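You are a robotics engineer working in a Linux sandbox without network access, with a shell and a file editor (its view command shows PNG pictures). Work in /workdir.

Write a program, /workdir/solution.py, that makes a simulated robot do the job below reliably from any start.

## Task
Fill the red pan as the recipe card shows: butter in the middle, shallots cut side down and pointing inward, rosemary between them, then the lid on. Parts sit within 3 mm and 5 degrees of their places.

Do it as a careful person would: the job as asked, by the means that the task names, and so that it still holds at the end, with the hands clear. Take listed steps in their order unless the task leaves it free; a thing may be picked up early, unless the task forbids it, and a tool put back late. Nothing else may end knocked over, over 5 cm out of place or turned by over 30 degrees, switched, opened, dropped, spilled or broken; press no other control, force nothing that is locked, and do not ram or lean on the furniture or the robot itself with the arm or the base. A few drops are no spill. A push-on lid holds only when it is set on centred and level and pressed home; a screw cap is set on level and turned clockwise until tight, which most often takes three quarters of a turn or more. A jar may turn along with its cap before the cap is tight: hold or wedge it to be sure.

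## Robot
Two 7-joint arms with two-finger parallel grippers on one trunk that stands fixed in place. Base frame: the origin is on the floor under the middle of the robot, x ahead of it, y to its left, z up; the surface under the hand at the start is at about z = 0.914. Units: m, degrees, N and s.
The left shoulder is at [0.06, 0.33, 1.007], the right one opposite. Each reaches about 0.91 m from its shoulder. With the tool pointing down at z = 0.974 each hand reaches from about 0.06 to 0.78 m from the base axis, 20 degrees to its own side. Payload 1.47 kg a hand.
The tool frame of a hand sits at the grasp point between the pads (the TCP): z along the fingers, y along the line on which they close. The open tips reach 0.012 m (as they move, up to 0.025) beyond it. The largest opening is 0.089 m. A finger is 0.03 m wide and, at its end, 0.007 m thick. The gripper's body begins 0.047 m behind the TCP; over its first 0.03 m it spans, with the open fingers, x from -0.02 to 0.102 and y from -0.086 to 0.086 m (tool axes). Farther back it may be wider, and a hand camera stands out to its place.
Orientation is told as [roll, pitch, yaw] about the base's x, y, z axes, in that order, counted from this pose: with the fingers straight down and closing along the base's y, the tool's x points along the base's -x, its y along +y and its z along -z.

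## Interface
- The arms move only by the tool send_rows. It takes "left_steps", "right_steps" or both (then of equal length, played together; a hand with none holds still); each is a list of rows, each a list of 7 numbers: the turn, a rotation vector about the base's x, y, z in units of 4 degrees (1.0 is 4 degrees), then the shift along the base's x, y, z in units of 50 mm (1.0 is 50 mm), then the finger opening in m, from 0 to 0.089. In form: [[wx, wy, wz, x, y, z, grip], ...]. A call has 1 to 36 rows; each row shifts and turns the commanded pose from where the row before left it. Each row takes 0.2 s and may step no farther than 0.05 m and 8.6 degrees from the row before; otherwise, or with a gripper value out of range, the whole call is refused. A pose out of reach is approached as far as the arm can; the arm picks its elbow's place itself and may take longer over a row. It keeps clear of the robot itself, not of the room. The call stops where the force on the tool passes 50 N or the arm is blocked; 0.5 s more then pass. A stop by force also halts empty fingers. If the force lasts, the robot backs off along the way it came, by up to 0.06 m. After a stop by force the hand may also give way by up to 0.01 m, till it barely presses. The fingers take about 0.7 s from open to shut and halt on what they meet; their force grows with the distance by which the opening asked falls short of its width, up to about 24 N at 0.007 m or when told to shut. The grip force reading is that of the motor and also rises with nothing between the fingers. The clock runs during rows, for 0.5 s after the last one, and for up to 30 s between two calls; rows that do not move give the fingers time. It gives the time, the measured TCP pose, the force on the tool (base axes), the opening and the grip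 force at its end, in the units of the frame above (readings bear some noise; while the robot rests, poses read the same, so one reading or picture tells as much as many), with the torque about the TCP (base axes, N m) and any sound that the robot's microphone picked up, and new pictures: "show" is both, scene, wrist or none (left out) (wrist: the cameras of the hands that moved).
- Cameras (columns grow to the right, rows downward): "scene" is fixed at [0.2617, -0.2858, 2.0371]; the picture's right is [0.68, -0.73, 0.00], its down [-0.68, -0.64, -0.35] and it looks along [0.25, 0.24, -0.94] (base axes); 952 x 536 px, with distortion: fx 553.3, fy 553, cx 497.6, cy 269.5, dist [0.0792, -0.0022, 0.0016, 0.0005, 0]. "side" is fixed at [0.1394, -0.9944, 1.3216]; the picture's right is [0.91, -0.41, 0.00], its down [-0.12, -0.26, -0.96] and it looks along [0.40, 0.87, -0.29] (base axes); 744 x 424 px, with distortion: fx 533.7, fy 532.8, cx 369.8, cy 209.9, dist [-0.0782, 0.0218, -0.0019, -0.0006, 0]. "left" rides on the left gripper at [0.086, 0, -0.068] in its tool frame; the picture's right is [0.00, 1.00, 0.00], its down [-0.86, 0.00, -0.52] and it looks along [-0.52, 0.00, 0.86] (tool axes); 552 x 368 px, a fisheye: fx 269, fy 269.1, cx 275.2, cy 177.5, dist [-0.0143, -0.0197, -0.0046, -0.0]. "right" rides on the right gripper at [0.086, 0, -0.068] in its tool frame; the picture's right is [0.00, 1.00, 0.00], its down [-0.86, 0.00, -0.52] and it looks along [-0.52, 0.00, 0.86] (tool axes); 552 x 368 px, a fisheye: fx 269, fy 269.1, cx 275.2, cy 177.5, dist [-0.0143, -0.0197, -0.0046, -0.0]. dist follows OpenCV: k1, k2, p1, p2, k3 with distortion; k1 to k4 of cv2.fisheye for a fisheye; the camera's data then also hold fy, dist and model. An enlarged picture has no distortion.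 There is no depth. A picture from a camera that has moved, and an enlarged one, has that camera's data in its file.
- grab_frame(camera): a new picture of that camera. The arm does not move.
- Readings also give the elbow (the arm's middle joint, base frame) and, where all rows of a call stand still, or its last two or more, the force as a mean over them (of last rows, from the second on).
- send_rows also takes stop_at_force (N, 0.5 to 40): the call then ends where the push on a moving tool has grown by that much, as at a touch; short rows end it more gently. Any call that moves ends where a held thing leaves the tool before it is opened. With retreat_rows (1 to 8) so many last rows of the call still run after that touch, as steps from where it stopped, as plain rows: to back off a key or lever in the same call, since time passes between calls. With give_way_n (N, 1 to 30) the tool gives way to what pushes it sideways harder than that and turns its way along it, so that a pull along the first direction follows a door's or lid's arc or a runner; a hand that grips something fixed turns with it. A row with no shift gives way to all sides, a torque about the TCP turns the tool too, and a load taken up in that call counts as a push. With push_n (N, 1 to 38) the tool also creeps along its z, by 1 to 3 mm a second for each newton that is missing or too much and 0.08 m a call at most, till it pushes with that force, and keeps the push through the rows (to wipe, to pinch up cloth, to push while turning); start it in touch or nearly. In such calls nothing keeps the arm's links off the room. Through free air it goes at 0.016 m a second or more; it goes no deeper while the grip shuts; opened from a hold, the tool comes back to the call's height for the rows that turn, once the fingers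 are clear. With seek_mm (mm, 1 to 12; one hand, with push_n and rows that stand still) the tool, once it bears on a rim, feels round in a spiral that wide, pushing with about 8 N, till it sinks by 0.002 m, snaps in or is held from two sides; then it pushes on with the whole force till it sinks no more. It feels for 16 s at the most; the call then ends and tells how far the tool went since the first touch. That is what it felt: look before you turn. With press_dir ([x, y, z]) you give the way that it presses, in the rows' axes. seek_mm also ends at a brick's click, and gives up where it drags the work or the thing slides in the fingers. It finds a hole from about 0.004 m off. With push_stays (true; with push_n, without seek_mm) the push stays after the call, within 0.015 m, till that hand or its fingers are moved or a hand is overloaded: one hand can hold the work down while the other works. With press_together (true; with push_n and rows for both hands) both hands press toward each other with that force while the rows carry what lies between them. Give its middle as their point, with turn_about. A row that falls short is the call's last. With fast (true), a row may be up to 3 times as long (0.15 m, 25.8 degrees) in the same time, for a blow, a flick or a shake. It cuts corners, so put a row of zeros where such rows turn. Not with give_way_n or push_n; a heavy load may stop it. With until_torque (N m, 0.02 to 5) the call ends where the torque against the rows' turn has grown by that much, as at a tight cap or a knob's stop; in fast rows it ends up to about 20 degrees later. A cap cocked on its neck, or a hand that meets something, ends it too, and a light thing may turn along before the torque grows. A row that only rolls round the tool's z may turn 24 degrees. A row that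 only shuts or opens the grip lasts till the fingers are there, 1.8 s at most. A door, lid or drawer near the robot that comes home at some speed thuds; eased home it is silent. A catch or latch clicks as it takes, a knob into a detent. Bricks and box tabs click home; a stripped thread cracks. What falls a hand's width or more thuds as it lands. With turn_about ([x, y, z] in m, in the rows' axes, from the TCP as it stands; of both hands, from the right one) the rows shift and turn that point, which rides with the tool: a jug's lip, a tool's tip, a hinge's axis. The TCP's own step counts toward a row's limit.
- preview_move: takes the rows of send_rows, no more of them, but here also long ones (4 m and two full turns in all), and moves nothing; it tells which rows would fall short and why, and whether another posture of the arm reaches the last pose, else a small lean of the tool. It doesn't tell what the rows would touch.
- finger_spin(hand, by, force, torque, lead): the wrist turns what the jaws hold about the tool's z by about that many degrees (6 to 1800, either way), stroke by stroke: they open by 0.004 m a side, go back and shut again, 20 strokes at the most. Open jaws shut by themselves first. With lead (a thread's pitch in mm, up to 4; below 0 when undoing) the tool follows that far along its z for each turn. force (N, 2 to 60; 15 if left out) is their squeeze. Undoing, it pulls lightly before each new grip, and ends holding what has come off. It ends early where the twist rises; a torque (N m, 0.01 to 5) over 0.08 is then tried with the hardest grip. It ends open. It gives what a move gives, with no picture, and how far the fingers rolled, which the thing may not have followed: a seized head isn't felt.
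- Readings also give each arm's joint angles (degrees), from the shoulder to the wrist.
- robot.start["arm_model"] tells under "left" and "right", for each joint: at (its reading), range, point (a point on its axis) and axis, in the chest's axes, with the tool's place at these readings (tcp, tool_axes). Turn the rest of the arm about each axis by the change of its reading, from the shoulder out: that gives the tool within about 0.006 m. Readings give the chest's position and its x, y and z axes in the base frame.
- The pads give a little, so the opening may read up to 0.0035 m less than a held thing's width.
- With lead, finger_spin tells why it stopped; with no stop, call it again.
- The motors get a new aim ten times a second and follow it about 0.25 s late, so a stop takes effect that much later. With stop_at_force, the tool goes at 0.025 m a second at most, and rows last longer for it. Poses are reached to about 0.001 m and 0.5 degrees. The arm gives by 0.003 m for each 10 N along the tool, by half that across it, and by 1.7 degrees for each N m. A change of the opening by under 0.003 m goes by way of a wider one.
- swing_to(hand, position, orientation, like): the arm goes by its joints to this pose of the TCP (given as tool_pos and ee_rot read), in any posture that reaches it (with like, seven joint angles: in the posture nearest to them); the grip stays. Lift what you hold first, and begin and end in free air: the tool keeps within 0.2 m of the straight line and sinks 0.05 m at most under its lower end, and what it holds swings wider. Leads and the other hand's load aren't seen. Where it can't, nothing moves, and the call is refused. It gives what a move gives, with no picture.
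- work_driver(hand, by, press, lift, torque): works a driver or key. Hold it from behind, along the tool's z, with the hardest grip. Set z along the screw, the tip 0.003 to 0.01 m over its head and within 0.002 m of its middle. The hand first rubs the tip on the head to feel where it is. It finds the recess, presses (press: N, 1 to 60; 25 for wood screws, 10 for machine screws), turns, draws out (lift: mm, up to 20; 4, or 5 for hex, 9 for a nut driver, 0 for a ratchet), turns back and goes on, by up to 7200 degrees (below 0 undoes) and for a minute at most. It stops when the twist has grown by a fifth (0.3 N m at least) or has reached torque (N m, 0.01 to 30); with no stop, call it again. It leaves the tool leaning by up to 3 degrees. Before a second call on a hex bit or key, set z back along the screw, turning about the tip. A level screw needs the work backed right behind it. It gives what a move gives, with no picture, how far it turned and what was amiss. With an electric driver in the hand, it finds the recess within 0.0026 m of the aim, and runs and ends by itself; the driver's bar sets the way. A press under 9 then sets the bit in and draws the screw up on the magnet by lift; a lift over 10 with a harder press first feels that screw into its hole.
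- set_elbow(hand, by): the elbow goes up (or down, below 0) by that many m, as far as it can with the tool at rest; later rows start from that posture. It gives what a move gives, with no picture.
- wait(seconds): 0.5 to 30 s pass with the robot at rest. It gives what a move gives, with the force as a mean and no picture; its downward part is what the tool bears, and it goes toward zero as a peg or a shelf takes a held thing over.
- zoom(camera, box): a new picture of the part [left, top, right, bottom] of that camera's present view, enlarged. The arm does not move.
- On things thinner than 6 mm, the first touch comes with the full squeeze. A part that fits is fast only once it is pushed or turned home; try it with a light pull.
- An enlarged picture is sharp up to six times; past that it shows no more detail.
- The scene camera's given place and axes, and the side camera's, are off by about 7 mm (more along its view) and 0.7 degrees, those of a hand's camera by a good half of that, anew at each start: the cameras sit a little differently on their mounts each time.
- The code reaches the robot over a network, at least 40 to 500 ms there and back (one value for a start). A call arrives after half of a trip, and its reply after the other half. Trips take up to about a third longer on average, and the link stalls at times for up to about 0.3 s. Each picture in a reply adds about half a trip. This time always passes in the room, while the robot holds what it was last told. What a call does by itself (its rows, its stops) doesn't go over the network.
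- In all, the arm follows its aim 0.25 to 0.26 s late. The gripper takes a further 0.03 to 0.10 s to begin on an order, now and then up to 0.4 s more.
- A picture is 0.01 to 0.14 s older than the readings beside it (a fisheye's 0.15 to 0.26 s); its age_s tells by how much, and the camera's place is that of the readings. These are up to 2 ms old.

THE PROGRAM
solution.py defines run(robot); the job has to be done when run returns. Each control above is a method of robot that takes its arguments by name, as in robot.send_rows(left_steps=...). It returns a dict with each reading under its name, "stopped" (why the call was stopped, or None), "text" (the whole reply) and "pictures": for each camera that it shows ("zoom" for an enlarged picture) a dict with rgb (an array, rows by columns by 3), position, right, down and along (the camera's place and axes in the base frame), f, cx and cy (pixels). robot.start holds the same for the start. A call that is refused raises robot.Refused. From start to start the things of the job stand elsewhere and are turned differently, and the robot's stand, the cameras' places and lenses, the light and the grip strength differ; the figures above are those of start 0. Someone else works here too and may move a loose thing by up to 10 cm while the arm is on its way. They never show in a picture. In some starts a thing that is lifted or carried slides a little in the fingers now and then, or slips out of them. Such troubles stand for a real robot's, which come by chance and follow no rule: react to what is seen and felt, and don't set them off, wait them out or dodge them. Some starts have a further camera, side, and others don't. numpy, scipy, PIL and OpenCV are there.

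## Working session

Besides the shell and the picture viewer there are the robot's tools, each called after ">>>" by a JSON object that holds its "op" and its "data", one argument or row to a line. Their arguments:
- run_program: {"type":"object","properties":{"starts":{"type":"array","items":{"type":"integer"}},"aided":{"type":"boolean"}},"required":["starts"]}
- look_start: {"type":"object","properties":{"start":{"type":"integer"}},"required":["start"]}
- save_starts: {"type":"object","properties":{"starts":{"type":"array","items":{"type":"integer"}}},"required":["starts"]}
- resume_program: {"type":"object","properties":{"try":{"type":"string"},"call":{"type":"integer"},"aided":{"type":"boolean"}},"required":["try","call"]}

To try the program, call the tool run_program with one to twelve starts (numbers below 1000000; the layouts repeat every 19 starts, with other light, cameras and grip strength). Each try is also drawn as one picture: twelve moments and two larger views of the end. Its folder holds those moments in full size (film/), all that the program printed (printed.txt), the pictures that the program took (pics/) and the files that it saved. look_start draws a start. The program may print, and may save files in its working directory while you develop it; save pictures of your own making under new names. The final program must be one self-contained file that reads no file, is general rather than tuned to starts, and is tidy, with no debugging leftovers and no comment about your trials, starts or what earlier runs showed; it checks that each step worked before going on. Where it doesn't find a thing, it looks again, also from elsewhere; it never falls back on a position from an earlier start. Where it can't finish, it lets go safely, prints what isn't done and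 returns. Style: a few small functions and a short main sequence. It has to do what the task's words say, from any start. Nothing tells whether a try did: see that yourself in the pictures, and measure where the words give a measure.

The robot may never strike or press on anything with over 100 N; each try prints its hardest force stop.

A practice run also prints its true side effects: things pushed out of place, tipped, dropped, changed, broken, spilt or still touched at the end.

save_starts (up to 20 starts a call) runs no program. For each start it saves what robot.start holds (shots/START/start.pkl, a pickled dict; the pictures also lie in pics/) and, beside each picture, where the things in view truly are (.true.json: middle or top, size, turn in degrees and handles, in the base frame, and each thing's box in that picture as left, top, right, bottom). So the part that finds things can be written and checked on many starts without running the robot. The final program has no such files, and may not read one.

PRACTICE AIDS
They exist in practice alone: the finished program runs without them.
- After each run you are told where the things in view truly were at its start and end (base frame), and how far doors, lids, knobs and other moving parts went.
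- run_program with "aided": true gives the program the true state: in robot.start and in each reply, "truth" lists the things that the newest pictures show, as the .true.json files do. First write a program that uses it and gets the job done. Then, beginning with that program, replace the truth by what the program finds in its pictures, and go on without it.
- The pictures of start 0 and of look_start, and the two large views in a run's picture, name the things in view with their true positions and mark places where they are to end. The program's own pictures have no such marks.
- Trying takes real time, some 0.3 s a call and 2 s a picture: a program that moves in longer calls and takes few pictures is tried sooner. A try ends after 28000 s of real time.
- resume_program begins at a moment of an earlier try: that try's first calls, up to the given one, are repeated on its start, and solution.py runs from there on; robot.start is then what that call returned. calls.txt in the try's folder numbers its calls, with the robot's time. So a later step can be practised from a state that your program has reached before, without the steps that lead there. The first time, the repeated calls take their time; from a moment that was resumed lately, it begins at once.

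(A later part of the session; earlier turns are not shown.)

>>> {"op": "run_program", "data": {
  "starts": [1,2,4,8,9,12,14,16,26,30],
  "aided": true
}}

```text
start 1: the program ran to its end; ended at 142 s after 75 calls; force stops 0; side effects: none; picture: runs/008_start1/film.png
truly, at the start (base frame, m): red enamel pan middle [0.418, -0.334, 0.939], turned -125.0 degrees; butter pat middle [0.379, 0.057, 0.934], turned 104.0 degrees; shallot half middle [0.466, 0.022, 0.935], turned 53.0 degrees; shallot half middle [0.481, 0.18, 0.93], turned 42.0 degrees; shallot half middle [0.627, 0.173, 0.93], turned -48.0 degrees; shallot half middle [0.322, 0.152, 0.923], turned 83.0 degrees; shallot half middle [0.385, 0.139, 0.935], turned -137.0 degrees; rosemary sprig middle [0.648, 0.028, 0.925], turned 16.0 degrees; rosemary sprig middle [0.32, 0.004, 0.922], turned -100.0 degrees; glass pan lid middle [0.391, -0.59, 0.94], turned -91.0 degrees; bamboo board middle [0.475, 0.051, 0.92], turned -92.0 degrees
truly, at the end (base frame, m): red enamel pan middle [0.418, -0.334, 0.939], turned -125.0 degrees; butter pat middle [0.379, 0.057, 0.934], turned 104.0 degrees; shallot half middle [0.466, 0.022, 0.935], turned 53.0 degrees; shallot half middle [0.481, 0.18, 0.93], turned 42.0 degrees; shallot half middle [0.627, 0.174, 0.93], turned -47.0 degrees; shallot half middle [0.322, 0.152, 0.923], turned 83.0 degrees; shallot half middle [0.385, 0.139, 0.935], turned -137.0 degrees; rosemary sprig middle [0.648, 0.028, 0.925], turned 16.0 degrees; rosemary sprig middle [0.32, 0.004, 0.922], turned -100.0 degrees; glass pan lid middle [0.391, -0.59, 0.94], turned -91.0 degrees; recipe card middle [0.708, -0.503, 1.047], turned -88.0 degrees
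left [-1.    1.65 -1.61] [ 0.01 -0.28  0.3 ]
left touch [ 0.4427 -0.0384  0.9507] dz -0.5 [-0.6  0.3  0.3] [ 0.1 -1.2 -0.8]
[ 27.6 -38.9 -30.  108.8 -18.7 105.1 -36. ] [-0.0609  0.4212  1.267 ]
[  5.2 -33.  -18.7 109.5 -10.2 101.8 -47.1] [-0.0591  0.3588  1.2784] None 95.6
right [1.56 2.56 1.48] [-0.37 -0.12  0.45]
lid 0.0 [ 14.3 -27.3 -47.7 118.  -20.1  81.6  11.3]
lid 0.0 [ 19.3 -23.4 -41.3 118.3 -15.5  80.1  21.6]
right touch [ 0.4601 -0.2755  0.9441] dz -0.1 [-0.4  0.  -0.3] [0.  1.1 1. ]
[ 34.  -40.8 -32.8 108.3 -21.8 106.5 -32.8] [-0.0542 -0.4431  1.2583]
[-1.000e-01 -3.140e+01 -1.580e+01  1.092e+02 -8.500e+00  1.013e+02
 -4.950e+01] [-0.0525 -0.3443  1.2837] None 142.0

start 2: the program ran to its end; ended at 165 s after 70 calls; force stops 0; side effects: none; picture: runs/008_start2/film.png
truly, at the start (base frame, m): red enamel pan middle [0.568, -0.235, 0.939], turned -125.0 degrees; butter pat middle [0.534, 0.047, 0.934], turned 77.0 degrees; shallot half middle [0.726, 0.197, 0.934], turned 150.0 degrees; shallot half middle [0.601, 0.264, 0.923], turned 85.0 degrees; shallot half middle [0.682, 0.07, 0.935], turned -132.0 degrees; shallot half middle [0.418, 0.082, 0.929], turned -132.0 degrees; shallot half middle [0.603, 0.075, 0.935], turned 56.0 degrees; rosemary sprig middle [0.42, 0.207, 0.928], turned 37.0 degrees; rosemary sprig middle [0.493, 0.25, 0.922], turned 29.0 degrees; glass pan lid middle [0.582, -0.422, 0.94], turned -82.0 degrees; bamboo board middle [0.58, 0.11, 0.92], turned -90.0 degrees
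truly, at the end (base frame, m): red enamel pan middle [0.568, -0.235, 0.939], turned -125.0 degrees; butter pat middle [0.534, 0.047, 0.934], turned 77.0 degrees; shallot half middle [0.726, 0.197, 0.934], turned 150.0 degrees; shallot half middle [0.601, 0.264, 0.923], turned 85.0 degrees; shallot half middle [0.682, 0.07, 0.935], turned -132.0 degrees; shallot half middle [0.418, 0.082, 0.929], turned -132.0 degrees; shallot half middle [0.603, 0.075, 0.935], turned 56.0 degrees; rosemary sprig middle [0.42, 0.207, 0.928], turned 37.0 degrees; rosemary sprig middle [0.493, 0.25, 0.922], turned 29.0 degrees; glass pan lid middle [0.582, -0.422, 0.94], turned -82.0 degrees
left [1.31 1.15 2.02] [-0.17 -0.34  0.73]
[ 37.3 -41.6 -34.3 107.7 -23.  107.2 -31.2] [-0.0497  0.4542  1.2558]
[  7.5 -32.2 -20.2 108.9 -10.9 101.7 -46.4] [-0.0504  0.3632  1.2835] None 106.5
right [-1.98 -1.86 11.71] [ 0.06 -0.31  0.15]
lid 0.0 [ 14.4   5.4 -32.1  96.1   3.   79.3  -7.6]
lid 0.0 [ 20.5   5.5 -26.   95.5   2.   79.6   3.9]
right touch [ 0.6092 -0.1759  0.944 ] dz -0.2 [ 0.  -0.5 -0.1] [1.2 0.3 1.2]
[ 19.8 -35.5 -26.7 108.8 -15.5 103.3 -40.5] [-0.0583 -0.3972  1.2726]
[-14.4 -29.9  -7.  109.6  -3.6 100.2 -55.5] [-0.0365 -0.3093  1.2863] None 165.0

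start 4: the program ran to its end; ended at 143 s after 75 calls; force stops 0; side effects: none; picture: runs/008_start4/film.png
truly, at the start (base frame, m): red enamel pan middle [0.518, -0.284, 0.939], turned -125.0 degrees; butter pat middle [0.631, 0.145, 0.934], turned -61.0 degrees; shallot half middle [0.529, 0.212, 0.935], turned -179.0 degrees; shallot half middle [0.661, 0.201, 0.935], turned -160.0 degrees; shallot half middle [0.561, 0.092, 0.935], turned 22.0 degrees; shallot half middle [0.351, 0.155, 0.923], turned -44.0 degrees; shallot half middle [0.462, 0.143, 0.935], turned -13.0 degrees; rosemary sprig middle [0.714, 0.032, 0.922], turned -149.0 degrees; rosemary sprig middle [0.414, 0.038, 0.934], turned 87.0 degrees; glass pan lid middle [0.48, -0.511, 0.94], turned -88.0 degrees; bamboo board middle [0.522, 0.098, 0.92], turned -88.0 degrees
truly, at the end (base frame, m): red enamel pan middle [0.518, -0.284, 0.939], turned -125.0 degrees; butter pat middle [0.631, 0.145, 0.934], turned -61.0 degrees; shallot half middle [0.529, 0.212, 0.935], turned -179.0 degrees; shallot half middle [0.661, 0.201, 0.935], turned -160.0 degrees; shallot half middle [0.561, 0.092, 0.935], turned 22.0 degrees; shallot half middle [0.351, 0.155, 0.923], turned -44.0 degrees; shallot half middle [0.462, 0.143, 0.935], turned -13.0 degrees; rosemary sprig middle [0.714, 0.032, 0.922], turned -149.0 degrees; rosemary sprig middle [0.414, 0.038, 0.934], turned 87.0 degrees; glass pan lid middle [0.48, -0.511, 0.94], turned -88.0 degrees
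left [ 3.64 -2.71 -2.79] [ 0.2   0.18 -0.17]
left touch [0.4959 0.0065 0.9508] dz -0.4 [-0.2  0.  -0.5] [ 1.1 -0.1 -0.7]
[ 46.1 -45.6 -36.8 107.3 -27.  109.8 -25.8] [-0.0422  0.4793  1.2409]
[-15.8 -29.6  -5.9 109.6  -2.9 100.  -56. ] [-0.0349  0.3073  1.289 ] None 95.1
right [-2.07 -3.3   9.82] [-0.03  0.15  0.06]
lid 1.0 [ 14.3 -12.2 -39.8 111.3  -7.5  78.4   0. ]
lid 0.0 [ 18.1 -12.  -31.  112.3  -6.4  78.1  11.9]
right touch [ 0.5598 -0.2249  0.944 ] dz -0.2 [-0.3  0.8 -0.6] [-1.2  0.3  1.2]
[ 19.4 -35.7 -26.9 108.9 -15.1 103.3 -40.8] [-0.0582 -0.3969  1.2738]
[-19.3 -29.6  -4.4 109.3  -1.8 100.4 -57.6] [-0.0355 -0.3018  1.286 ] None 142.5

start 8: the program ran to its end; ended at 138 s after 75 calls; force stops 0; side effects: none; picture: runs/008_start8/film.png
truly, at the start (base frame, m): red enamel pan middle [0.418, -0.234, 0.939], turned -125.0 degrees; butter pat middle [0.27, 0.184, 0.928], turned -166.0 degrees; shallot half middle [0.516, 0.264, 0.923], turned 2.0 degrees; shallot half middle [0.275, 0.107, 0.929], turned -91.0 degrees; shallot half middle [0.449, 0.135, 0.935], turned -112.0 degrees; shallot half middle [0.606, 0.135, 0.923], turned 94.0 degrees; shallot half middle [0.628, 0.058, 0.923], turned 39.0 degrees; rosemary sprig middle [0.396, 0.252, 0.926], turned 59.0 degrees; rosemary sprig middle [0.333, 0.127, 0.934], turned -82.0 degrees; glass pan lid middle [0.422, -0.431, 0.94], turned -95.0 degrees; bamboo board middle [0.43, 0.11, 0.92], turned -90.0 degrees
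truly, at the end (base frame, m): red enamel pan middle [0.418, -0.234, 0.939], turned -125.0 degrees; butter pat middle [0.27, 0.184, 0.928], turned -166.0 degrees; shallot half middle [0.516, 0.264, 0.923], turned 2.0 degrees; shallot half middle [0.274, 0.107, 0.929], turned -91.0 degrees; shallot half middle [0.449, 0.135, 0.935], turned -112.0 degrees; shallot half middle [0.606, 0.135, 0.923], turned 94.0 degrees; shallot half middle [0.628, 0.058, 0.923], turned 39.0 degrees; rosemary sprig middle [0.396, 0.252, 0.926], turned 59.0 degrees; rosemary sprig middle [0.333, 0.127, 0.934], turned -82.0 degrees; glass pan lid middle [0.422, -0.431, 0.94], turned -95.0 degrees; recipe card middle [0.699, -0.425, 1.047], turned -90.0 degrees; bamboo board middle [0.43, 0.11, 0.92], turned -90.0 degrees
left [2.78 4.57 2.86] [ 0.17 -0.06  0.15]
left touch [0.3991 0.0207 0.9511] dz -0.1 [ 0.1  0.6 -0.3] [ 0.7 -1.1 -1.1]
[ 40.2 -43.2 -35.1 107.3 -24.3 108.4 -29.5] [-0.0491  0.4616  1.2521]
[ -5.2 -30.6 -12.9 109.   -6.6 100.8 -52. ] [-0.0451  0.3324  1.2848] None 91.9
right [ 4.94 -0.59  5.01] [ 0.2   0.15 -0.06]
lid 0.0 [  6.4 -28.1 -23.5 125.8 -11.   80.5   3. ]
lid 0.0 [ 10.4 -25.9 -14.  125.7  -6.2  79.8  14.7]
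right touch [ 0.4579 -0.176   0.944 ] dz -0.2 [-1.3 -0.1  0.7] [-0.3  0.9  0.9]
[ 15.  -34.3 -24.7 108.8 -13.7 102.8 -43.2] [-0.0569 -0.3859  1.2736]
[  3.3 -31.9 -18.1 109.2  -9.6 101.4 -48.4] [-0.0533 -0.3529  1.2831] None 137.5

start 9: the program ran to its end; ended at 156 s after 75 calls; force stops 0; side effects: none; picture: runs/008_start9/film.png
truly, at the start (base frame, m): red enamel pan middle [0.518, -0.234, 0.939], turned -125.0 degrees; butter pat middle [0.428, 0.242, 0.928], turned -78.0 degrees; shallot half middle [0.639, 0.144, 0.935], turned 93.0 degrees; shallot half middle [0.518, 0.262, 0.923], turned -18.0 degrees; shallot half middle [0.399, 0.123, 0.935], turned -15.0 degrees; shallot half middle [0.58, 0.051, 0.935], turned 100.0 degrees; shallot half middle [0.497, 0.174, 0.935], turned -30.0 degrees; rosemary sprig middle [0.619, 0.243, 0.929], turned -98.0 degrees; rosemary sprig middle [0.654, 0.047, 0.934], turned 143.0 degrees; glass pan lid middle [0.477, -0.458, 0.94], turned -89.0 degrees; bamboo board middle [0.53, 0.11, 0.92], turned -90.0 degrees
truly, at the end (base frame, m): red enamel pan middle [0.518, -0.234, 0.939], turned -125.0 degrees; butter pat middle [0.428, 0.242, 0.928], turned -78.0 degrees; shallot half middle [0.639, 0.144, 0.935], turned 93.0 degrees; shallot half middle [0.518, 0.262, 0.923], turned -18.0 degrees; shallot half middle [0.399, 0.123, 0.935], turned -15.0 degrees; shallot half middle [0.58, 0.051, 0.935], turned 100.0 degrees; shallot half middle [0.497, 0.174, 0.935], turned -30.0 degrees; rosemary sprig middle [0.619, 0.243, 0.929], turned -98.0 degrees; rosemary sprig middle [0.654, 0.047, 0.934], turned 143.0 degrees; glass pan lid middle [0.477, -0.458, 0.94], turned -89.0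 degrees
left [ 0.93 -3.35 -6.92] [-0.27 -0.11 -0.08]
left touch [0.4993 0.0171 0.9508] dz -0.4 [-1.  -0.1 -0.6] [-0.5  0.6 -0.5]
[ 35.2 -40.4 -33.4 107.5 -22.  107.1 -32.2] [-0.0506  0.4455  1.2588]
[  1.3 -31.1 -16.5 108.7  -8.9 101.6 -48.9] [-0.049   0.3488  1.2835] None 104.0
right [-1.05 -0.93 -4.29] [-0.02  0.27  0.18]
lid 0.0 [ 34.4 -22.9 -48.9 115.7 -17.1  80.3   8. ]
lid 0.0 [ 39.4 -18.9 -42.2 115.2 -12.5  79.2  18.4]
right touch [ 0.558  -0.1743  0.944 ] dz -0.2 [0.2 0.7 0.4] [ 0.2 -0.7  0.7]
[ 39.1 -42.  -35.2 107.5 -23.8 107.5 -30.2] [-0.0475 -0.4576  1.2529]
[-14.2 -29.2  -7.3 109.1  -3.6 100.1 -55.3] [-0.0376 -0.3135  1.2891] None 155.7

start 12: the program ran to its end; ended at 139 s after 75 calls; force stops 0; side effects: none; picture: runs/008_start12/film.png
truly, at the start (base frame, m): red enamel pan middle [0.568, -0.185, 0.939], turned -125.0 degrees; butter pat middle [0.473, 0.136, 0.934], turned 109.0 degrees; shallot half middle [0.66, 0.191, 0.935], turned -89.0 degrees; shallot half middle [0.746, 0.174, 0.923], turned -96.0 degrees; shallot half middle [0.718, 0.292, 0.931], turned -84.0 degrees; shallot half middle [0.627, 0.094, 0.935], turned 86.0 degrees; shallot half middle [0.417, 0.188, 0.923], turned -101.0 degrees; rosemary sprig middle [0.624, 0.305, 0.922], turned -8.0 degrees; rosemary sprig middle [0.509, 0.291, 0.922], turned -17.0 degrees; glass pan lid middle [0.553, -0.418, 0.94], turned -88.0 degrees; bamboo board middle [0.58, 0.16, 0.92], turned -90.0 degrees
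truly, at the end (base frame, m): red enamel pan middle [0.568, -0.185, 0.939], turned -125.0 degrees; butter pat middle [0.473, 0.136, 0.934], turned 109.0 degrees; shallot half middle [0.66, 0.191, 0.935], turned -89.0 degrees; shallot half middle [0.746, 0.174, 0.923], turned -96.0 degrees; shallot half middle [0.718, 0.292, 0.931], turned -84.0 degrees; shallot half middle [0.627, 0.094, 0.935], turned 86.0 degrees; shallot half middle [0.417, 0.188, 0.923], turned -101.0 degrees; rosemary sprig middle [0.624, 0.305, 0.922], turned -8.0 degrees; rosemary sprig middle [0.509, 0.291, 0.922], turned -17.0 degrees; glass pan lid middle [0.553, -0.418, 0.94], turned -88.0 degrees
left [-1.77  1.26  3.85] [ 0.28  0.15 -0.03]
left touch [0.5511 0.0699 0.9509] dz -0.3 [0.5 0.3 0.1] [-0.2  1.1 -0.8]
[ 34.2 -41.2 -33.  108.5 -21.8 106.3 -32.5] [-0.0555  0.4407  1.2564]
[  4.4 -32.4 -18.6 109.6 -10.  101.2 -47.6] [-0.0549  0.3582  1.2818] None 91.0
right [3.27 2.14 3.84] [ 0.36 -0.09 -0.09]
lid 0.0 [ 22.8  -1.8 -38.3 103.2  -1.1  78.2  -4.7]
lid 0.0 [ 27.5  -1.3 -31.2 103.   -0.7  78.    6.5]
right touch [ 0.6092 -0.1253  0.9441] dz -0.1 [-0.8  0.3  0.3] [-0.  -1.   0.7]
[ 26.2 -37.7 -29.9 108.5 -18.  104.7 -37.5] [-0.0568 -0.4151  1.2641]
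[  3.  -31.7 -17.8 109.   -9.2 101.6 -48.7] [-0.0519 -0.3497  1.2826] None 139.4

start 14: the program ran to its end; ended at 141 s after 75 calls; force stops 0; side effects: none; picture: runs/008_start14/film.png
truly, at the start (base frame, m): red enamel pan middle [0.464, -0.242, 0.939], turned -123.0 degrees; butter pat middle [0.325, 0.22, 0.932], turned 52.0 degrees; shallot half middle [0.628, 0.279, 0.923], turned 89.0 degrees; shallot half middle [0.545, 0.287, 0.928], turned 122.0 degrees; shallot half middle [0.564, 0.203, 0.935], turned 13.0 degrees; shallot half middle [0.439, 0.111, 0.935], turned 32.0 degrees; shallot half middle [0.317, 0.083, 0.93], turned -149.0 degrees; rosemary sprig middle [0.404, 0.283, 0.922], turned -32.0 degrees; rosemary sprig middle [0.587, 0.13, 0.934], turned 171.0 degrees; glass pan lid middle [0.505, -0.49, 0.94], turned -93.0 degrees; bamboo board middle [0.476, 0.143, 0.92], turned -87.0 degrees
truly, at the end (base frame, m): red enamel pan middle [0.464, -0.242, 0.939], turned -123.0 degrees; butter pat middle [0.325, 0.22, 0.932], turned 52.0 degrees; shallot half middle [0.628, 0.279, 0.923], turned 89.0 degrees; shallot half middle [0.545, 0.287, 0.928], turned 122.0 degrees; shallot half middle [0.564, 0.203, 0.935], turned 13.0 degrees; shallot half middle [0.381, 0.08, 0.935], turned 50.0 degrees; shallot half middle [0.317, 0.083, 0.93], turned -149.0 degrees; rosemary sprig middle [0.404, 0.283, 0.922], turned -32.0 degrees; rosemary sprig middle [0.587, 0.13, 0.934], turned 171.0 degrees; glass pan lid middle [0.505, -0.49, 0.94], turned -93.0 degrees; bamboo board middle [0.476, 0.143, 0.92], turned -87.0 degrees; recipe card middle [0.749, -0.425, 1.047], turned -90.0 degrees
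left [ 2.81 -2.16 -4.25] [ 0.35 -0.09  0.03]
left touch [0.4514 0.0522 0.951 ] dz -0.2 [-0.1 -0.7 -0.8] [ 0.3 -1.4 -0.8]
[ 15.2 -34.4 -24.8 108.8 -14.  102.5 -43.1] [-0.0529  0.3825  1.2768]
[  5.  -32.1 -19.  109.1 -10.3 101.3 -47.7] [-0.053   0.3574  1.2806] None 94.2
right [-2.03  2.58  8.5 ] [0.39 0.   0.02]
lid 0.0 [  8.9  -7.7 -32.7 108.6  -4.4  78.   -2.6]
lid 0.0 [ 13.6  -7.  -25.  108.4  -3.1  78.1   9.3]
right touch [ 0.5039 -0.1817  0.9441] dz -0.1 [-0.2 -0.4 -0.4] [0.  0.8 0.8]
[ 16.8 -34.9 -25.5 109.2 -14.3 102.9 -42.1] [-0.0592 -0.3885  1.2739]
[  6.3 -32.4 -19.6 109.5 -10.5 101.6 -46.9] [-0.0506 -0.3594  1.2801] None 141.3

start 16: the program ran to its end; ended at 127 s after 70 calls; force stops 0; side effects: none; picture: runs/008_start16/film.png
truly, at the start (base frame, m): red enamel pan middle [0.426, -0.192, 0.939], turned -120.0 degrees; butter pat middle [0.417, 0.083, 0.934], turned -51.0 degrees; shallot half middle [0.566, 0.296, 0.923], turned -161.0 degrees; shallot half middle [0.489, 0.309, 0.923], turned -107.0 degrees; shallot half middle [0.424, 0.169, 0.935], turned -81.0 degrees; shallot half middle [0.398, 0.243, 0.935], turned 130.0 degrees; shallot half middle [0.592, 0.156, 0.93], turned -176.0 degrees; rosemary sprig middle [0.24, 0.092, 0.922], turned -92.0 degrees; rosemary sprig middle [0.324, 0.072, 0.934], turned 7.0 degrees; glass pan lid middle [0.45, -0.442, 0.94], turned -97.0 degrees; bamboo board middle [0.43, 0.16, 0.92], turned -90.0 degrees
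truly, at the end (base frame, m): red enamel pan middle [0.426, -0.192, 0.939], turned -120.0 degrees; butter pat middle [0.417, 0.083, 0.934], turned -51.0 degrees; shallot half middle [0.566, 0.296, 0.923], turned -161.0 degrees; shallot half middle [0.489, 0.309, 0.923], turned -107.0 degrees; shallot half middle [0.424, 0.169, 0.935], turned -81.0 degrees; shallot half middle [0.398, 0.243, 0.935], turned 130.0 degrees; shallot half middle [0.592, 0.156, 0.93], turned -176.0 degrees; rosemary sprig middle [0.24, 0.092, 0.922], turned -92.0 degrees; rosemary sprig middle [0.324, 0.072, 0.934], turned 7.0 degrees; glass pan lid middle [0.45, -0.442, 0.94], turned -97.0 degrees; bamboo board middle [0.43, 0.16, 0.92], turned -90.0 degrees; recipe card middle [0.707, -0.364, 1.047], turned -92.0 degrees
left [-3.43  4.8   0.26] [-0.27 -0.31  0.19]
[ 11.5 -34.  -22.5 109.6 -12.6 102.  -44.3] [-0.0556  0.3763  1.278 ]
[  1.3 -32.  -16.7 109.9  -9.1 101.  -48.9] [-0.0502  0.3492  1.2811] None 81.7
right [-3.32  0.95  5.87] [ 0.57 -0.11  0.11]
lid 0.0 [ 18.2 -24.6 -33.8 120.9 -13.5  80.1   5.2]
lid 0.0 [ 23.7 -22.4 -26.8 121.1 -10.2  79.2  16.6]
right touch [ 0.4634 -0.1285  0.9442] dz 0.0 [0.5 0.4 0. ] [0.7 0.5 0.7]
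[ 27.1 -38.1 -30.  108.2 -18.3 105.  -36.6] [-0.0579 -0.4167  1.264 ]
[  3.4 -32.  -17.8 108.9  -9.3 101.7 -48. ] [-0.0537 -0.3522  1.281 ] None 127.3

start 26: the program ran to its end; ended at 147 s after 75 calls; force stops 0; side effects: none; picture: runs/008_start26/film.png
truly, at the start (base frame, m): red enamel pan middle [0.745, -0.234, 0.939], turned -79.0 degrees; butter pat middle [0.527, 0.156, 0.934], turned -112.0 degrees; shallot half middle [0.46, 0.195, 0.935], turned 139.0 degrees; shallot half middle [0.583, 0.123, 0.935], turned 41.0 degrees; shallot half middle [0.516, 0.275, 0.923], turned -68.0 degrees; shallot half middle [0.304, 0.058, 0.923], turned -116.0 degrees; shallot half middle [0.664, 0.151, 0.923], turned 33.0 degrees; rosemary sprig middle [0.422, 0.159, 0.932], turned 159.0 degrees; rosemary sprig middle [0.415, -0.068, 0.922], turned 135.0 degrees; glass pan lid middle [0.892, -0.405, 0.94], turned -32.0 degrees; bamboo board middle [0.502, 0.067, 0.92], turned -43.0 degrees
truly, at the end (base frame, m): red enamel pan middle [0.745, -0.234, 0.939], turned -79.0 degrees; butter pat middle [0.527, 0.156, 0.934], turned -112.0 degrees; shallot half middle [0.46, 0.195, 0.935], turned 139.0 degrees; shallot half middle [0.583, 0.123, 0.935], turned 41.0 degrees; shallot half middle [0.516, 0.275, 0.923], turned -68.0 degrees; shallot half middle [0.304, 0.058, 0.923], turned -116.0 degrees; shallot half middle [0.664, 0.151, 0.923], turned 33.0 degrees; rosemary sprig middle [0.422, 0.159, 0.932], turned 159.0 degrees; rosemary sprig middle [0.415, -0.068, 0.922], turned 135.0 degrees; glass pan lid middle [0.892, -0.405, 0.94], turned -32.0 degrees
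left [ 4.79 -4.99 16.48] [-0.52 -0.2  -0.53]
left touch [ 0.5475 -0.0168  0.9509] dz -0.3 [ 0.4  0.6 -0.2] [-0.4 -1.1 -0.7]
[ 57.2 -52.4 -38.  106.2 -32.5 115.4 -18.3] [-0.0253  0.523   1.2193]
[ -2.1 -31.  -14.7 109.2  -7.6 101.1 -50.9] [-0.0478  0.3397  1.2843] None 97.9
right [-0.86 -4.67  6.34] [0.18 0.12 0.14]
lid 25.0 [  2.   49.  -26.5  45.   25.   65.  -12.1]
lid 25.0 [ 12.9  48.5 -30.6  47.5  24.   63.4  -4.6]
right touch [ 0.6925 -0.1731  0.9441] dz -0.1 [-0.3  0.   0.5] [0.8 0.7 0.8]
[ 25.7 -38.4 -29.4 109.5 -18.2 104.  -37.1] [-0.0612 -0.4106  1.2642]
[  2.5 -32.3 -17.5 109.9  -9.3 100.9 -48.4] [-0.0525 -0.3507  1.2798] None 147.2

start 30: the program ran to its end; ended at 159 s after 75 calls; force stops 0; side effects: none; picture: runs/008_start30/film.png
truly, at the start (base frame, m): red enamel pan middle [0.468, -0.184, 0.939], turned -125.0 degrees; butter pat middle [0.415, 0.297, 0.929], turned 176.0 degrees; shallot half middle [0.353, 0.103, 0.935], turned 21.0 degrees; shallot half middle [0.505, 0.144, 0.935], turned -133.0 degrees; shallot half middle [0.619, 0.236, 0.93], turned 60.0 degrees; shallot half middle [0.569, 0.317, 0.923], turned -34.0 degrees; shallot half middle [0.635, 0.123, 0.923], turned -126.0 degrees; rosemary sprig middle [0.3, 0.193, 0.922], turned -105.0 degrees; rosemary sprig middle [0.427, 0.227, 0.934], turned -8.0 degrees; glass pan lid middle [0.469, -0.441, 0.94], turned -89.0 degrees; bamboo board middle [0.465, 0.17, 0.92], turned -90.0 degrees
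truly, at the end (base frame, m): red enamel pan middle [0.468, -0.184, 0.939], turned -125.0 degrees; butter pat middle [0.415, 0.297, 0.929], turned 176.0 degrees; shallot half middle [0.353, 0.103, 0.935], turned 21.0 degrees; shallot half middle [0.505, 0.144, 0.935], turned -133.0 degrees; shallot half middle [0.619, 0.236, 0.93], turned 60.0 degrees; shallot half middle [0.569, 0.317, 0.923], turned -34.0 degrees; shallot half middle [0.635, 0.123, 0.923], turned -126.0 degrees; rosemary sprig middle [0.3, 0.193, 0.922], turned -105.0 degrees; rosemary sprig middle [0.427, 0.227, 0.934], turned -8.0 degrees; glass pan lid middle [0.469, -0.441, 0.94], turned -89.0 degrees; bamboo board middle [0.465, 0.17, 0.92], turned -90.0 degrees
left [-0.32 -1.19  5.1 ] [-0.07  0.02 -0.29]
left touch [0.4346 0.0818 0.9512] dz 0.0 [ 0.1  0.1 -0.6] [ 0.4  0.7 -1. ]
[ 52.7 -48.6 -38.1 105.9 -30.1 112.9 -21.7] [-0.0322  0.502   1.2301]
[ -8.2 -29.7 -10.9 108.5  -5.5 100.9 -53.2] [-0.0398  0.3257  1.2884] None 105.7
right [ 3.75 -3.81  0.37] [ 0.2  -0.28  0.56]
lid 0.0 [ 23.  -21.6 -37.6 118.  -13.1  79.5   5.1]
lid 0.0 [ 26.3 -18.7 -29.2 118.1  -9.1  78.2  15.6]
right touch [ 0.5105 -0.1233  0.9441] dz -0.1 [0.  0.3 0.2] [-0.7 -0.3  0.5]
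[ 26.1 -38.1 -29.4 109.4 -18.6 104.6 -37.2] [-0.0609 -0.4161  1.2664]
[  3.2 -32.4 -17.5 110.2  -9.8 101.2 -48.1] [-0.0535 -0.3551  1.2816] None 158.4
```

```bash
cd /workdir && ls -la . dev tmp runs | head -120 && cat dev/p1_base.py
```

```text
.:
total 48
drwxr-xr-x  8 agent agent  4096 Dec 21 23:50 .
drwxr-xr-x 22 root  root   4096 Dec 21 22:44 ..
drwxr-xr-x  2 agent agent  4096 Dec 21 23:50 dev
drwxr-xr-x  2 agent agent  4096 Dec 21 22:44 pics
drwxr-xr-x 20 agent agent  4096 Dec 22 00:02 runs
drwxr-xr-x 21 agent agent  4096 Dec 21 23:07 shots
-rw-r--r--  1 agent agent 16182 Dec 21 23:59 solution.py
drwxr-xr-x  3 agent agent  4096 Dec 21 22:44 start0
drwxr-xr-x  2 agent agent  4096 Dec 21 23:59 tmp

dev:
total 24
drwxr-xr-x 2 agent agent 4096 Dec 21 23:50 .
drwxr-xr-x 8 agent agent 4096 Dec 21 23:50 ..
-rw-r--r-- 1 agent agent 7738 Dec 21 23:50 p1_base.py
-rw-r--r-- 1 agent agent 5557 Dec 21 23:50 p2_hand.py

runs:
total 80
drwxr-xr-x 20 agent agent 4096 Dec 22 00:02 .
drwxr-xr-x  8 agent agent 4096 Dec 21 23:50 ..
drwxr-xr-x  4 agent agent 4096 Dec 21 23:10 002_start0
drwxr-xr-x  3 agent agent 4096 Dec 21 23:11 003_start7
drwxr-xr-x  4 agent agent 4096 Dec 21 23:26 004_start0
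drwxr-xr-x  4 agent agent 4096 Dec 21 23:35 005_start0
drwxr-xr-x  4 agent agent 4096 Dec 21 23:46 006_start13
drwxr-xr-x  4 agent agent 4096 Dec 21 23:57 007_start20
drwxr-xr-x  4 agent agent 4096 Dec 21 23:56 007_start21
drwxr-xr-x  4 agent agent 4096 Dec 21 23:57 007_start7
drwxr-xr-x  4 agent agent 4096 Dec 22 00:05 008_start1
drwxr-xr-x  4 agent agent 4096 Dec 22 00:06 008_start12
drwxr-xr-x  4 agent agent 4096 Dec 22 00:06 008_start14
drwxr-xr-x  4 agent agent 4096 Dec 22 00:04 008_start16
drwxr-xr-x  4 agent agent 4096 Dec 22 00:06 008_start2
drwxr-xr-x  4 agent agent 4096 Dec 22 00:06 008_start26
drwxr-xr-x  4 agent agent 4096 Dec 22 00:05 008_start30
drwxr-xr-x  4 agent agent 4096 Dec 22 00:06 008_start4
drwxr-xr-x  4 agent agent 4096 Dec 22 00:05 008_start8
drwxr-xr-x  4 agent agent 4096 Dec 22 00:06 008_start9

tmp:
total 39940
drwxr-xr-x 2 agent agent    4096 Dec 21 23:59 .
drwxr-xr-x 8 agent agent    4096 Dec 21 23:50 ..
-rw-r--r-- 1 agent agent 3285518 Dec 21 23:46 a.png
-rw-r--r-- 1 agent agent 2808262 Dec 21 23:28 b.png
-rw-r--r-- 1 agent agent    4171 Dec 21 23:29 cal0.py
-rw-r--r-- 1 agent agent     792 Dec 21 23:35 cal1.py
-rw-r--r-- 1 agent agent  700864 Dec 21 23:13 card.png
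-rw-r--r-- 1 agent agent    1485 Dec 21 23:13 cardall.py
-rw-r--r-- 1 agent agent 3047926 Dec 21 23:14 cards.png
-rw-r--r-- 1 agent agent   16182 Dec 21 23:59 collect.py
-rw-r--r-- 1 agent agent    2202 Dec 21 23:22 explib.py
-rw-r--r-- 1 agent agent  708722 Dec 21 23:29 lay.png
-rw-r--r-- 1 agent agent    2033 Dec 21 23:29 lay.py
-rw-r--r-- 1 agent agent 3205357 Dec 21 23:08 m0.png
-rw-r--r-- 1 agent agent 3099561 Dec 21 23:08 m12.png
-rw-r--r-- 1 agent agent 2377469 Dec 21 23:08 m16.png
-rw-r--r-- 1 agent agent 3126655 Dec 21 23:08 m4.png
-rw-r--r-- 1 agent agent 3041672 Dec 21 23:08 m8.png
-rw-r--r-- 1 agent agent     659 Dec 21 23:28 mg.py
-rw-r--r-- 1 agent agent     384 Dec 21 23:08 mont.py
-rw-r--r-- 1 agent agent 7069722 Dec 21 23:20 r6.png
-rw-r--r-- 1 agent agent 2276399 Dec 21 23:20 r7.png
-rw-r--r-- 1 agent agent 2821240 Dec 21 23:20 r8.png
-rw-r--r-- 1 agent agent 3233394 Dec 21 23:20 ra.png
-rw-r--r-- 1 agent agent    1169 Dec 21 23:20 rect.py
import itertools

import cv2
import numpy as np
from scipy.optimize import least_squares
from scipy.spatial.transform import Rotation

COUNTER = 0.914
UP = np.array([0.0, 0.0, 1.0])
FINGERS_DOWN = np.diag([-1.0, 1.0, -1.0])
CAMERA_IN_TOOL = np.array([0.0866, 0.0, -0.068])
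WIDE_OPEN = 0.089
MAX_TWIST = 150


class Trouble(Exception):
    """A step did not work out; the caller may look again and retry."""


# ---------------------------------------------------------------- geometry

def turn(vector):
    return Rotation.from_rotvec(vector, degrees=True).as_matrix()


def turn_of(matrix):
    return Rotation.from_matrix(matrix).as_rotvec(degrees=True)


def wrap(angle, period=360):
    return (angle + period / 2) % period - period / 2


def heading(degrees):
    a = np.radians(degrees)
    return np.stack([np.cos(a), np.sin(a), 0 * a], -1)


def bearing(vector):
    return np.degrees(np.arctan2(vector[..., 1], vector[..., 0]))


def gap(a, b):
    return np.linalg.norm((np.asarray(a) - b)[..., :2], axis=-1)


def at_height(point, z):
    return np.array([point[0], point[1], z])


class Pose:
    """A rigid placement: position p and axes R (as columns)."""

    def __init__(self, p, R=np.eye(3)):
        self.p, self.R = np.array(p, float), R

    @classmethod
    def flat(cls, p, yaw):
        return cls(p, turn(yaw * UP))

    def __matmul__(self, other):
        return Pose(self.out(other.p), self.R @ other.R)

    def inverse(self):
        return Pose(-self.p @ self.R, self.R.T)

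    def out(self, points):
        return points @ self.R.T + self.p

    def into(self, points):
        return (points - self.p) @ self.R

    def moved(self, shift):
        return Pose(self.p + shift, self.R)

    def nudged(self, step):
        """Shifted by step[:3] (mm) and turned by step[3:] (degrees)."""
        return Pose(self.p + step[:3] / 1000, turn(step[3:]) @ self.R)

    @property
    def yaw(self):
        return bearing(self.R[:, 0])

    @property
    def tilt(self):
        return np.degrees(np.arccos(np.clip(self.R[2, 2], -1, 1)))


# ----------------------------------------------------------------- cameras

class View:
    """A picture with its camera; mount corrects the camera's given place."""

    def __init__(self, picture, mount=Pose([0, 0, 0])):
        axes = np.array([picture["right"], picture["down"], picture["along"]]).T
        self.picture, self.rgb = picture, np.ascontiguousarray(picture["rgb"])
        self.pose = Pose(picture["position"], turn(turn_of(axes))) @ mount
        self.focal = np.array([picture["f"], picture.get("fy", picture["f"])])
        self.centre = np.array([picture["cx"], picture["cy"]])
        self.model, self.k = picture.get("model"), picture.get("dist")

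    def fisheye_gain(self, angle):
        return np.polyval([*self.k[3::-1], 1], angle ** 2)

    def project(self, points):
        q = self.pose.into(points)
        if self.model == "fisheye":
            r = np.hypot(q[..., :1], q[..., 1:2]) + 1e-12
            angle = np.minimum(np.arctan2(r, q[..., 2:]), 1.3)
            xy = q[..., :2] / r * angle * self.fisheye_gain(angle)
        else:
            xy = q[..., :2] / np.maximum(q[..., 2:], 1e-3)
            if self.model:
                r2 = np.minimum((xy ** 2).sum(-1, keepdims=True), 1.5)
                xy = xy * (1 + self.k[0] * r2 + self.k[1] * r2 ** 2)
        return xy * self.focal + self.centre

    def on_plane(self, pixels, z):
        """Where the rays of a hand camera's pixels meet the height z."""
        xy = (pixels - self.centre) / self.focal
        if self.model == "fisheye":
            angle = r = np.linalg.norm(xy, axis=-1, keepdims=True) + 1e-12
            for _ in range(6):
                angle = r / self.fisheye_gain(angle)
            xy = xy / r * np.tan(angle)
        rays = np.concatenate([xy, np.ones_like(xy[..., :1])], -1) @ self.pose.R.T
        return self.pose.p + rays * (z - self.pose.p[2]) / rays[..., 2:]

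    def sees(self, points):
        pixels = self.project(points)
        inside = ((pixels > 2) & (pixels < np.array(self.rgb.shape[1::-1]) - 3)).all(-1)
        if self.model == "fisheye":
            x, y = np.moveaxis((pixels - self.centre) / self.focal, -1, 0)
            fingers = (y > 0.13) & (abs(x) > 0.28) | (y > 0.55)
            inside &= (np.hypot(x, y) < 0.95) & ~fingers
        return inside

    def colours(self, points):
        """The picture's colours at a two-dimensional array of points."""
        return sample(self.rgb.astype(np.float32), self.project(points))


def sample(image, pixels):
    pixels = pixels.astype(np.float32)
    return cv2.remap(image, pixels[..., 0], pixels[..., 1], cv2.INTER_LINEAR,
                     borderMode=cv2.BORDER_REPLICATE)


def grid(pose, half, step):
    """Points on the xy plane of a pose, as the pixels of a top view."""
    xs, ys = (np.arange(-n, n + 1) * step for n in np.round(np.broadcast_to(half, 2) / step))
    return pose.out(np.stack(np.broadcast_arrays(xs[None], ys[:, None], 0.0), -1))


def blur(image, sigma):
    return cv2.GaussianBlur(image.astype(np.float32), (0, 0), sigma)


def match_counter(views, reach):
    """Pixel pairs that show the same speckle of the counter in two views."""
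    middle = np.mean([view.pose.p for view in views], 0)
    points = grid(Pose(at_height(middle, COUNTER)), 0.36, 0.001)
    maps, pairs, h = [], [], 12
    for view in views:
        grey = view.colours(points).mean(-1)
        usable = view.sees(points) & (gap(points, view.pose.p) < 1.2 * (view.pose.p[2] - COUNTER))
        maps.append((blur(grey, 1) - blur(grey, 5), cv2.erode(np.uint8(usable), np.ones((25, 25)))))
    for i, j in itertools.combinations(range(len(views)), 2):
        (first, usable_i), (second, usable_j) = maps[i], maps[j]
        found = []
        for y, x in np.argwhere((usable_i & usable_j)[40:-40:14, 40:-40:14]) * 14 + 40:
            w = h + reach
            score = cv2.matchTemplate(second[y - w:y + w + 1, x - w:x + w + 1],
                                      first[y - h:y + h + 1, x - h:x + h + 1], cv2.TM_CCOEFF_NORMED)
            _, best, _, (u, v) = cv2.minMaxLoc(score)
            if best < 0.75 or not (0 < u < 2 * reach and 0 < v < 2 * reach):
                continue
            before, after = score[[v, v - 1], [u - 1, u]], score[[v, v + 1], [u + 1, u]]
            sharpness = 2 * best - before - after
            if sharpness.min() > 0.03:
                shift = np.array([u, v]) - reach + (after - before) / (2 * sharpness)
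                found.append([points[y, x], points[y, x] + np.append(shift, 0) / 1000])
        if found:
            found = np.array(found)
            pairs.append((i, views[i].project(found[:, 0]), j, views[j].project(found[:, 1])))
    return pairs


def solve_mount(pictures):
    """The correction of a hand camera's mount that makes its pictures agree."""
    def views_for(step):
        return [View(picture, Pose([0, 0, 0]).nudged(step)) for picture in pictures]

    def mismatch(step):
        views = views_for(step)
        return np.concatenate([(views[i].on_plane(a, COUNTER) - views[j].on_plane(b, COUNTER))[:, :2].ravel()
                               for i, a, j, b in pairs]) * 1000

    step = np.zeros(6)
    for reach, scales in ((26, (5, 1)), (4, (0.3,))):
        pairs = match_counter(views_for(step), reach)
        if len(pairs) < 3:
            raise Trouble("too little of the counter is in view to calibrate a hand camera")
        for scale in scales:
            step = least_squares(mismatch, step, loss="cauchy", f_scale=scale).x
    if (abs(mismatch(step)) < 0.5).sum() < 120:
        raise Trouble("a hand camera's pictures do not agree")
    return Pose([0, 0, 0]).nudged(step)
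```

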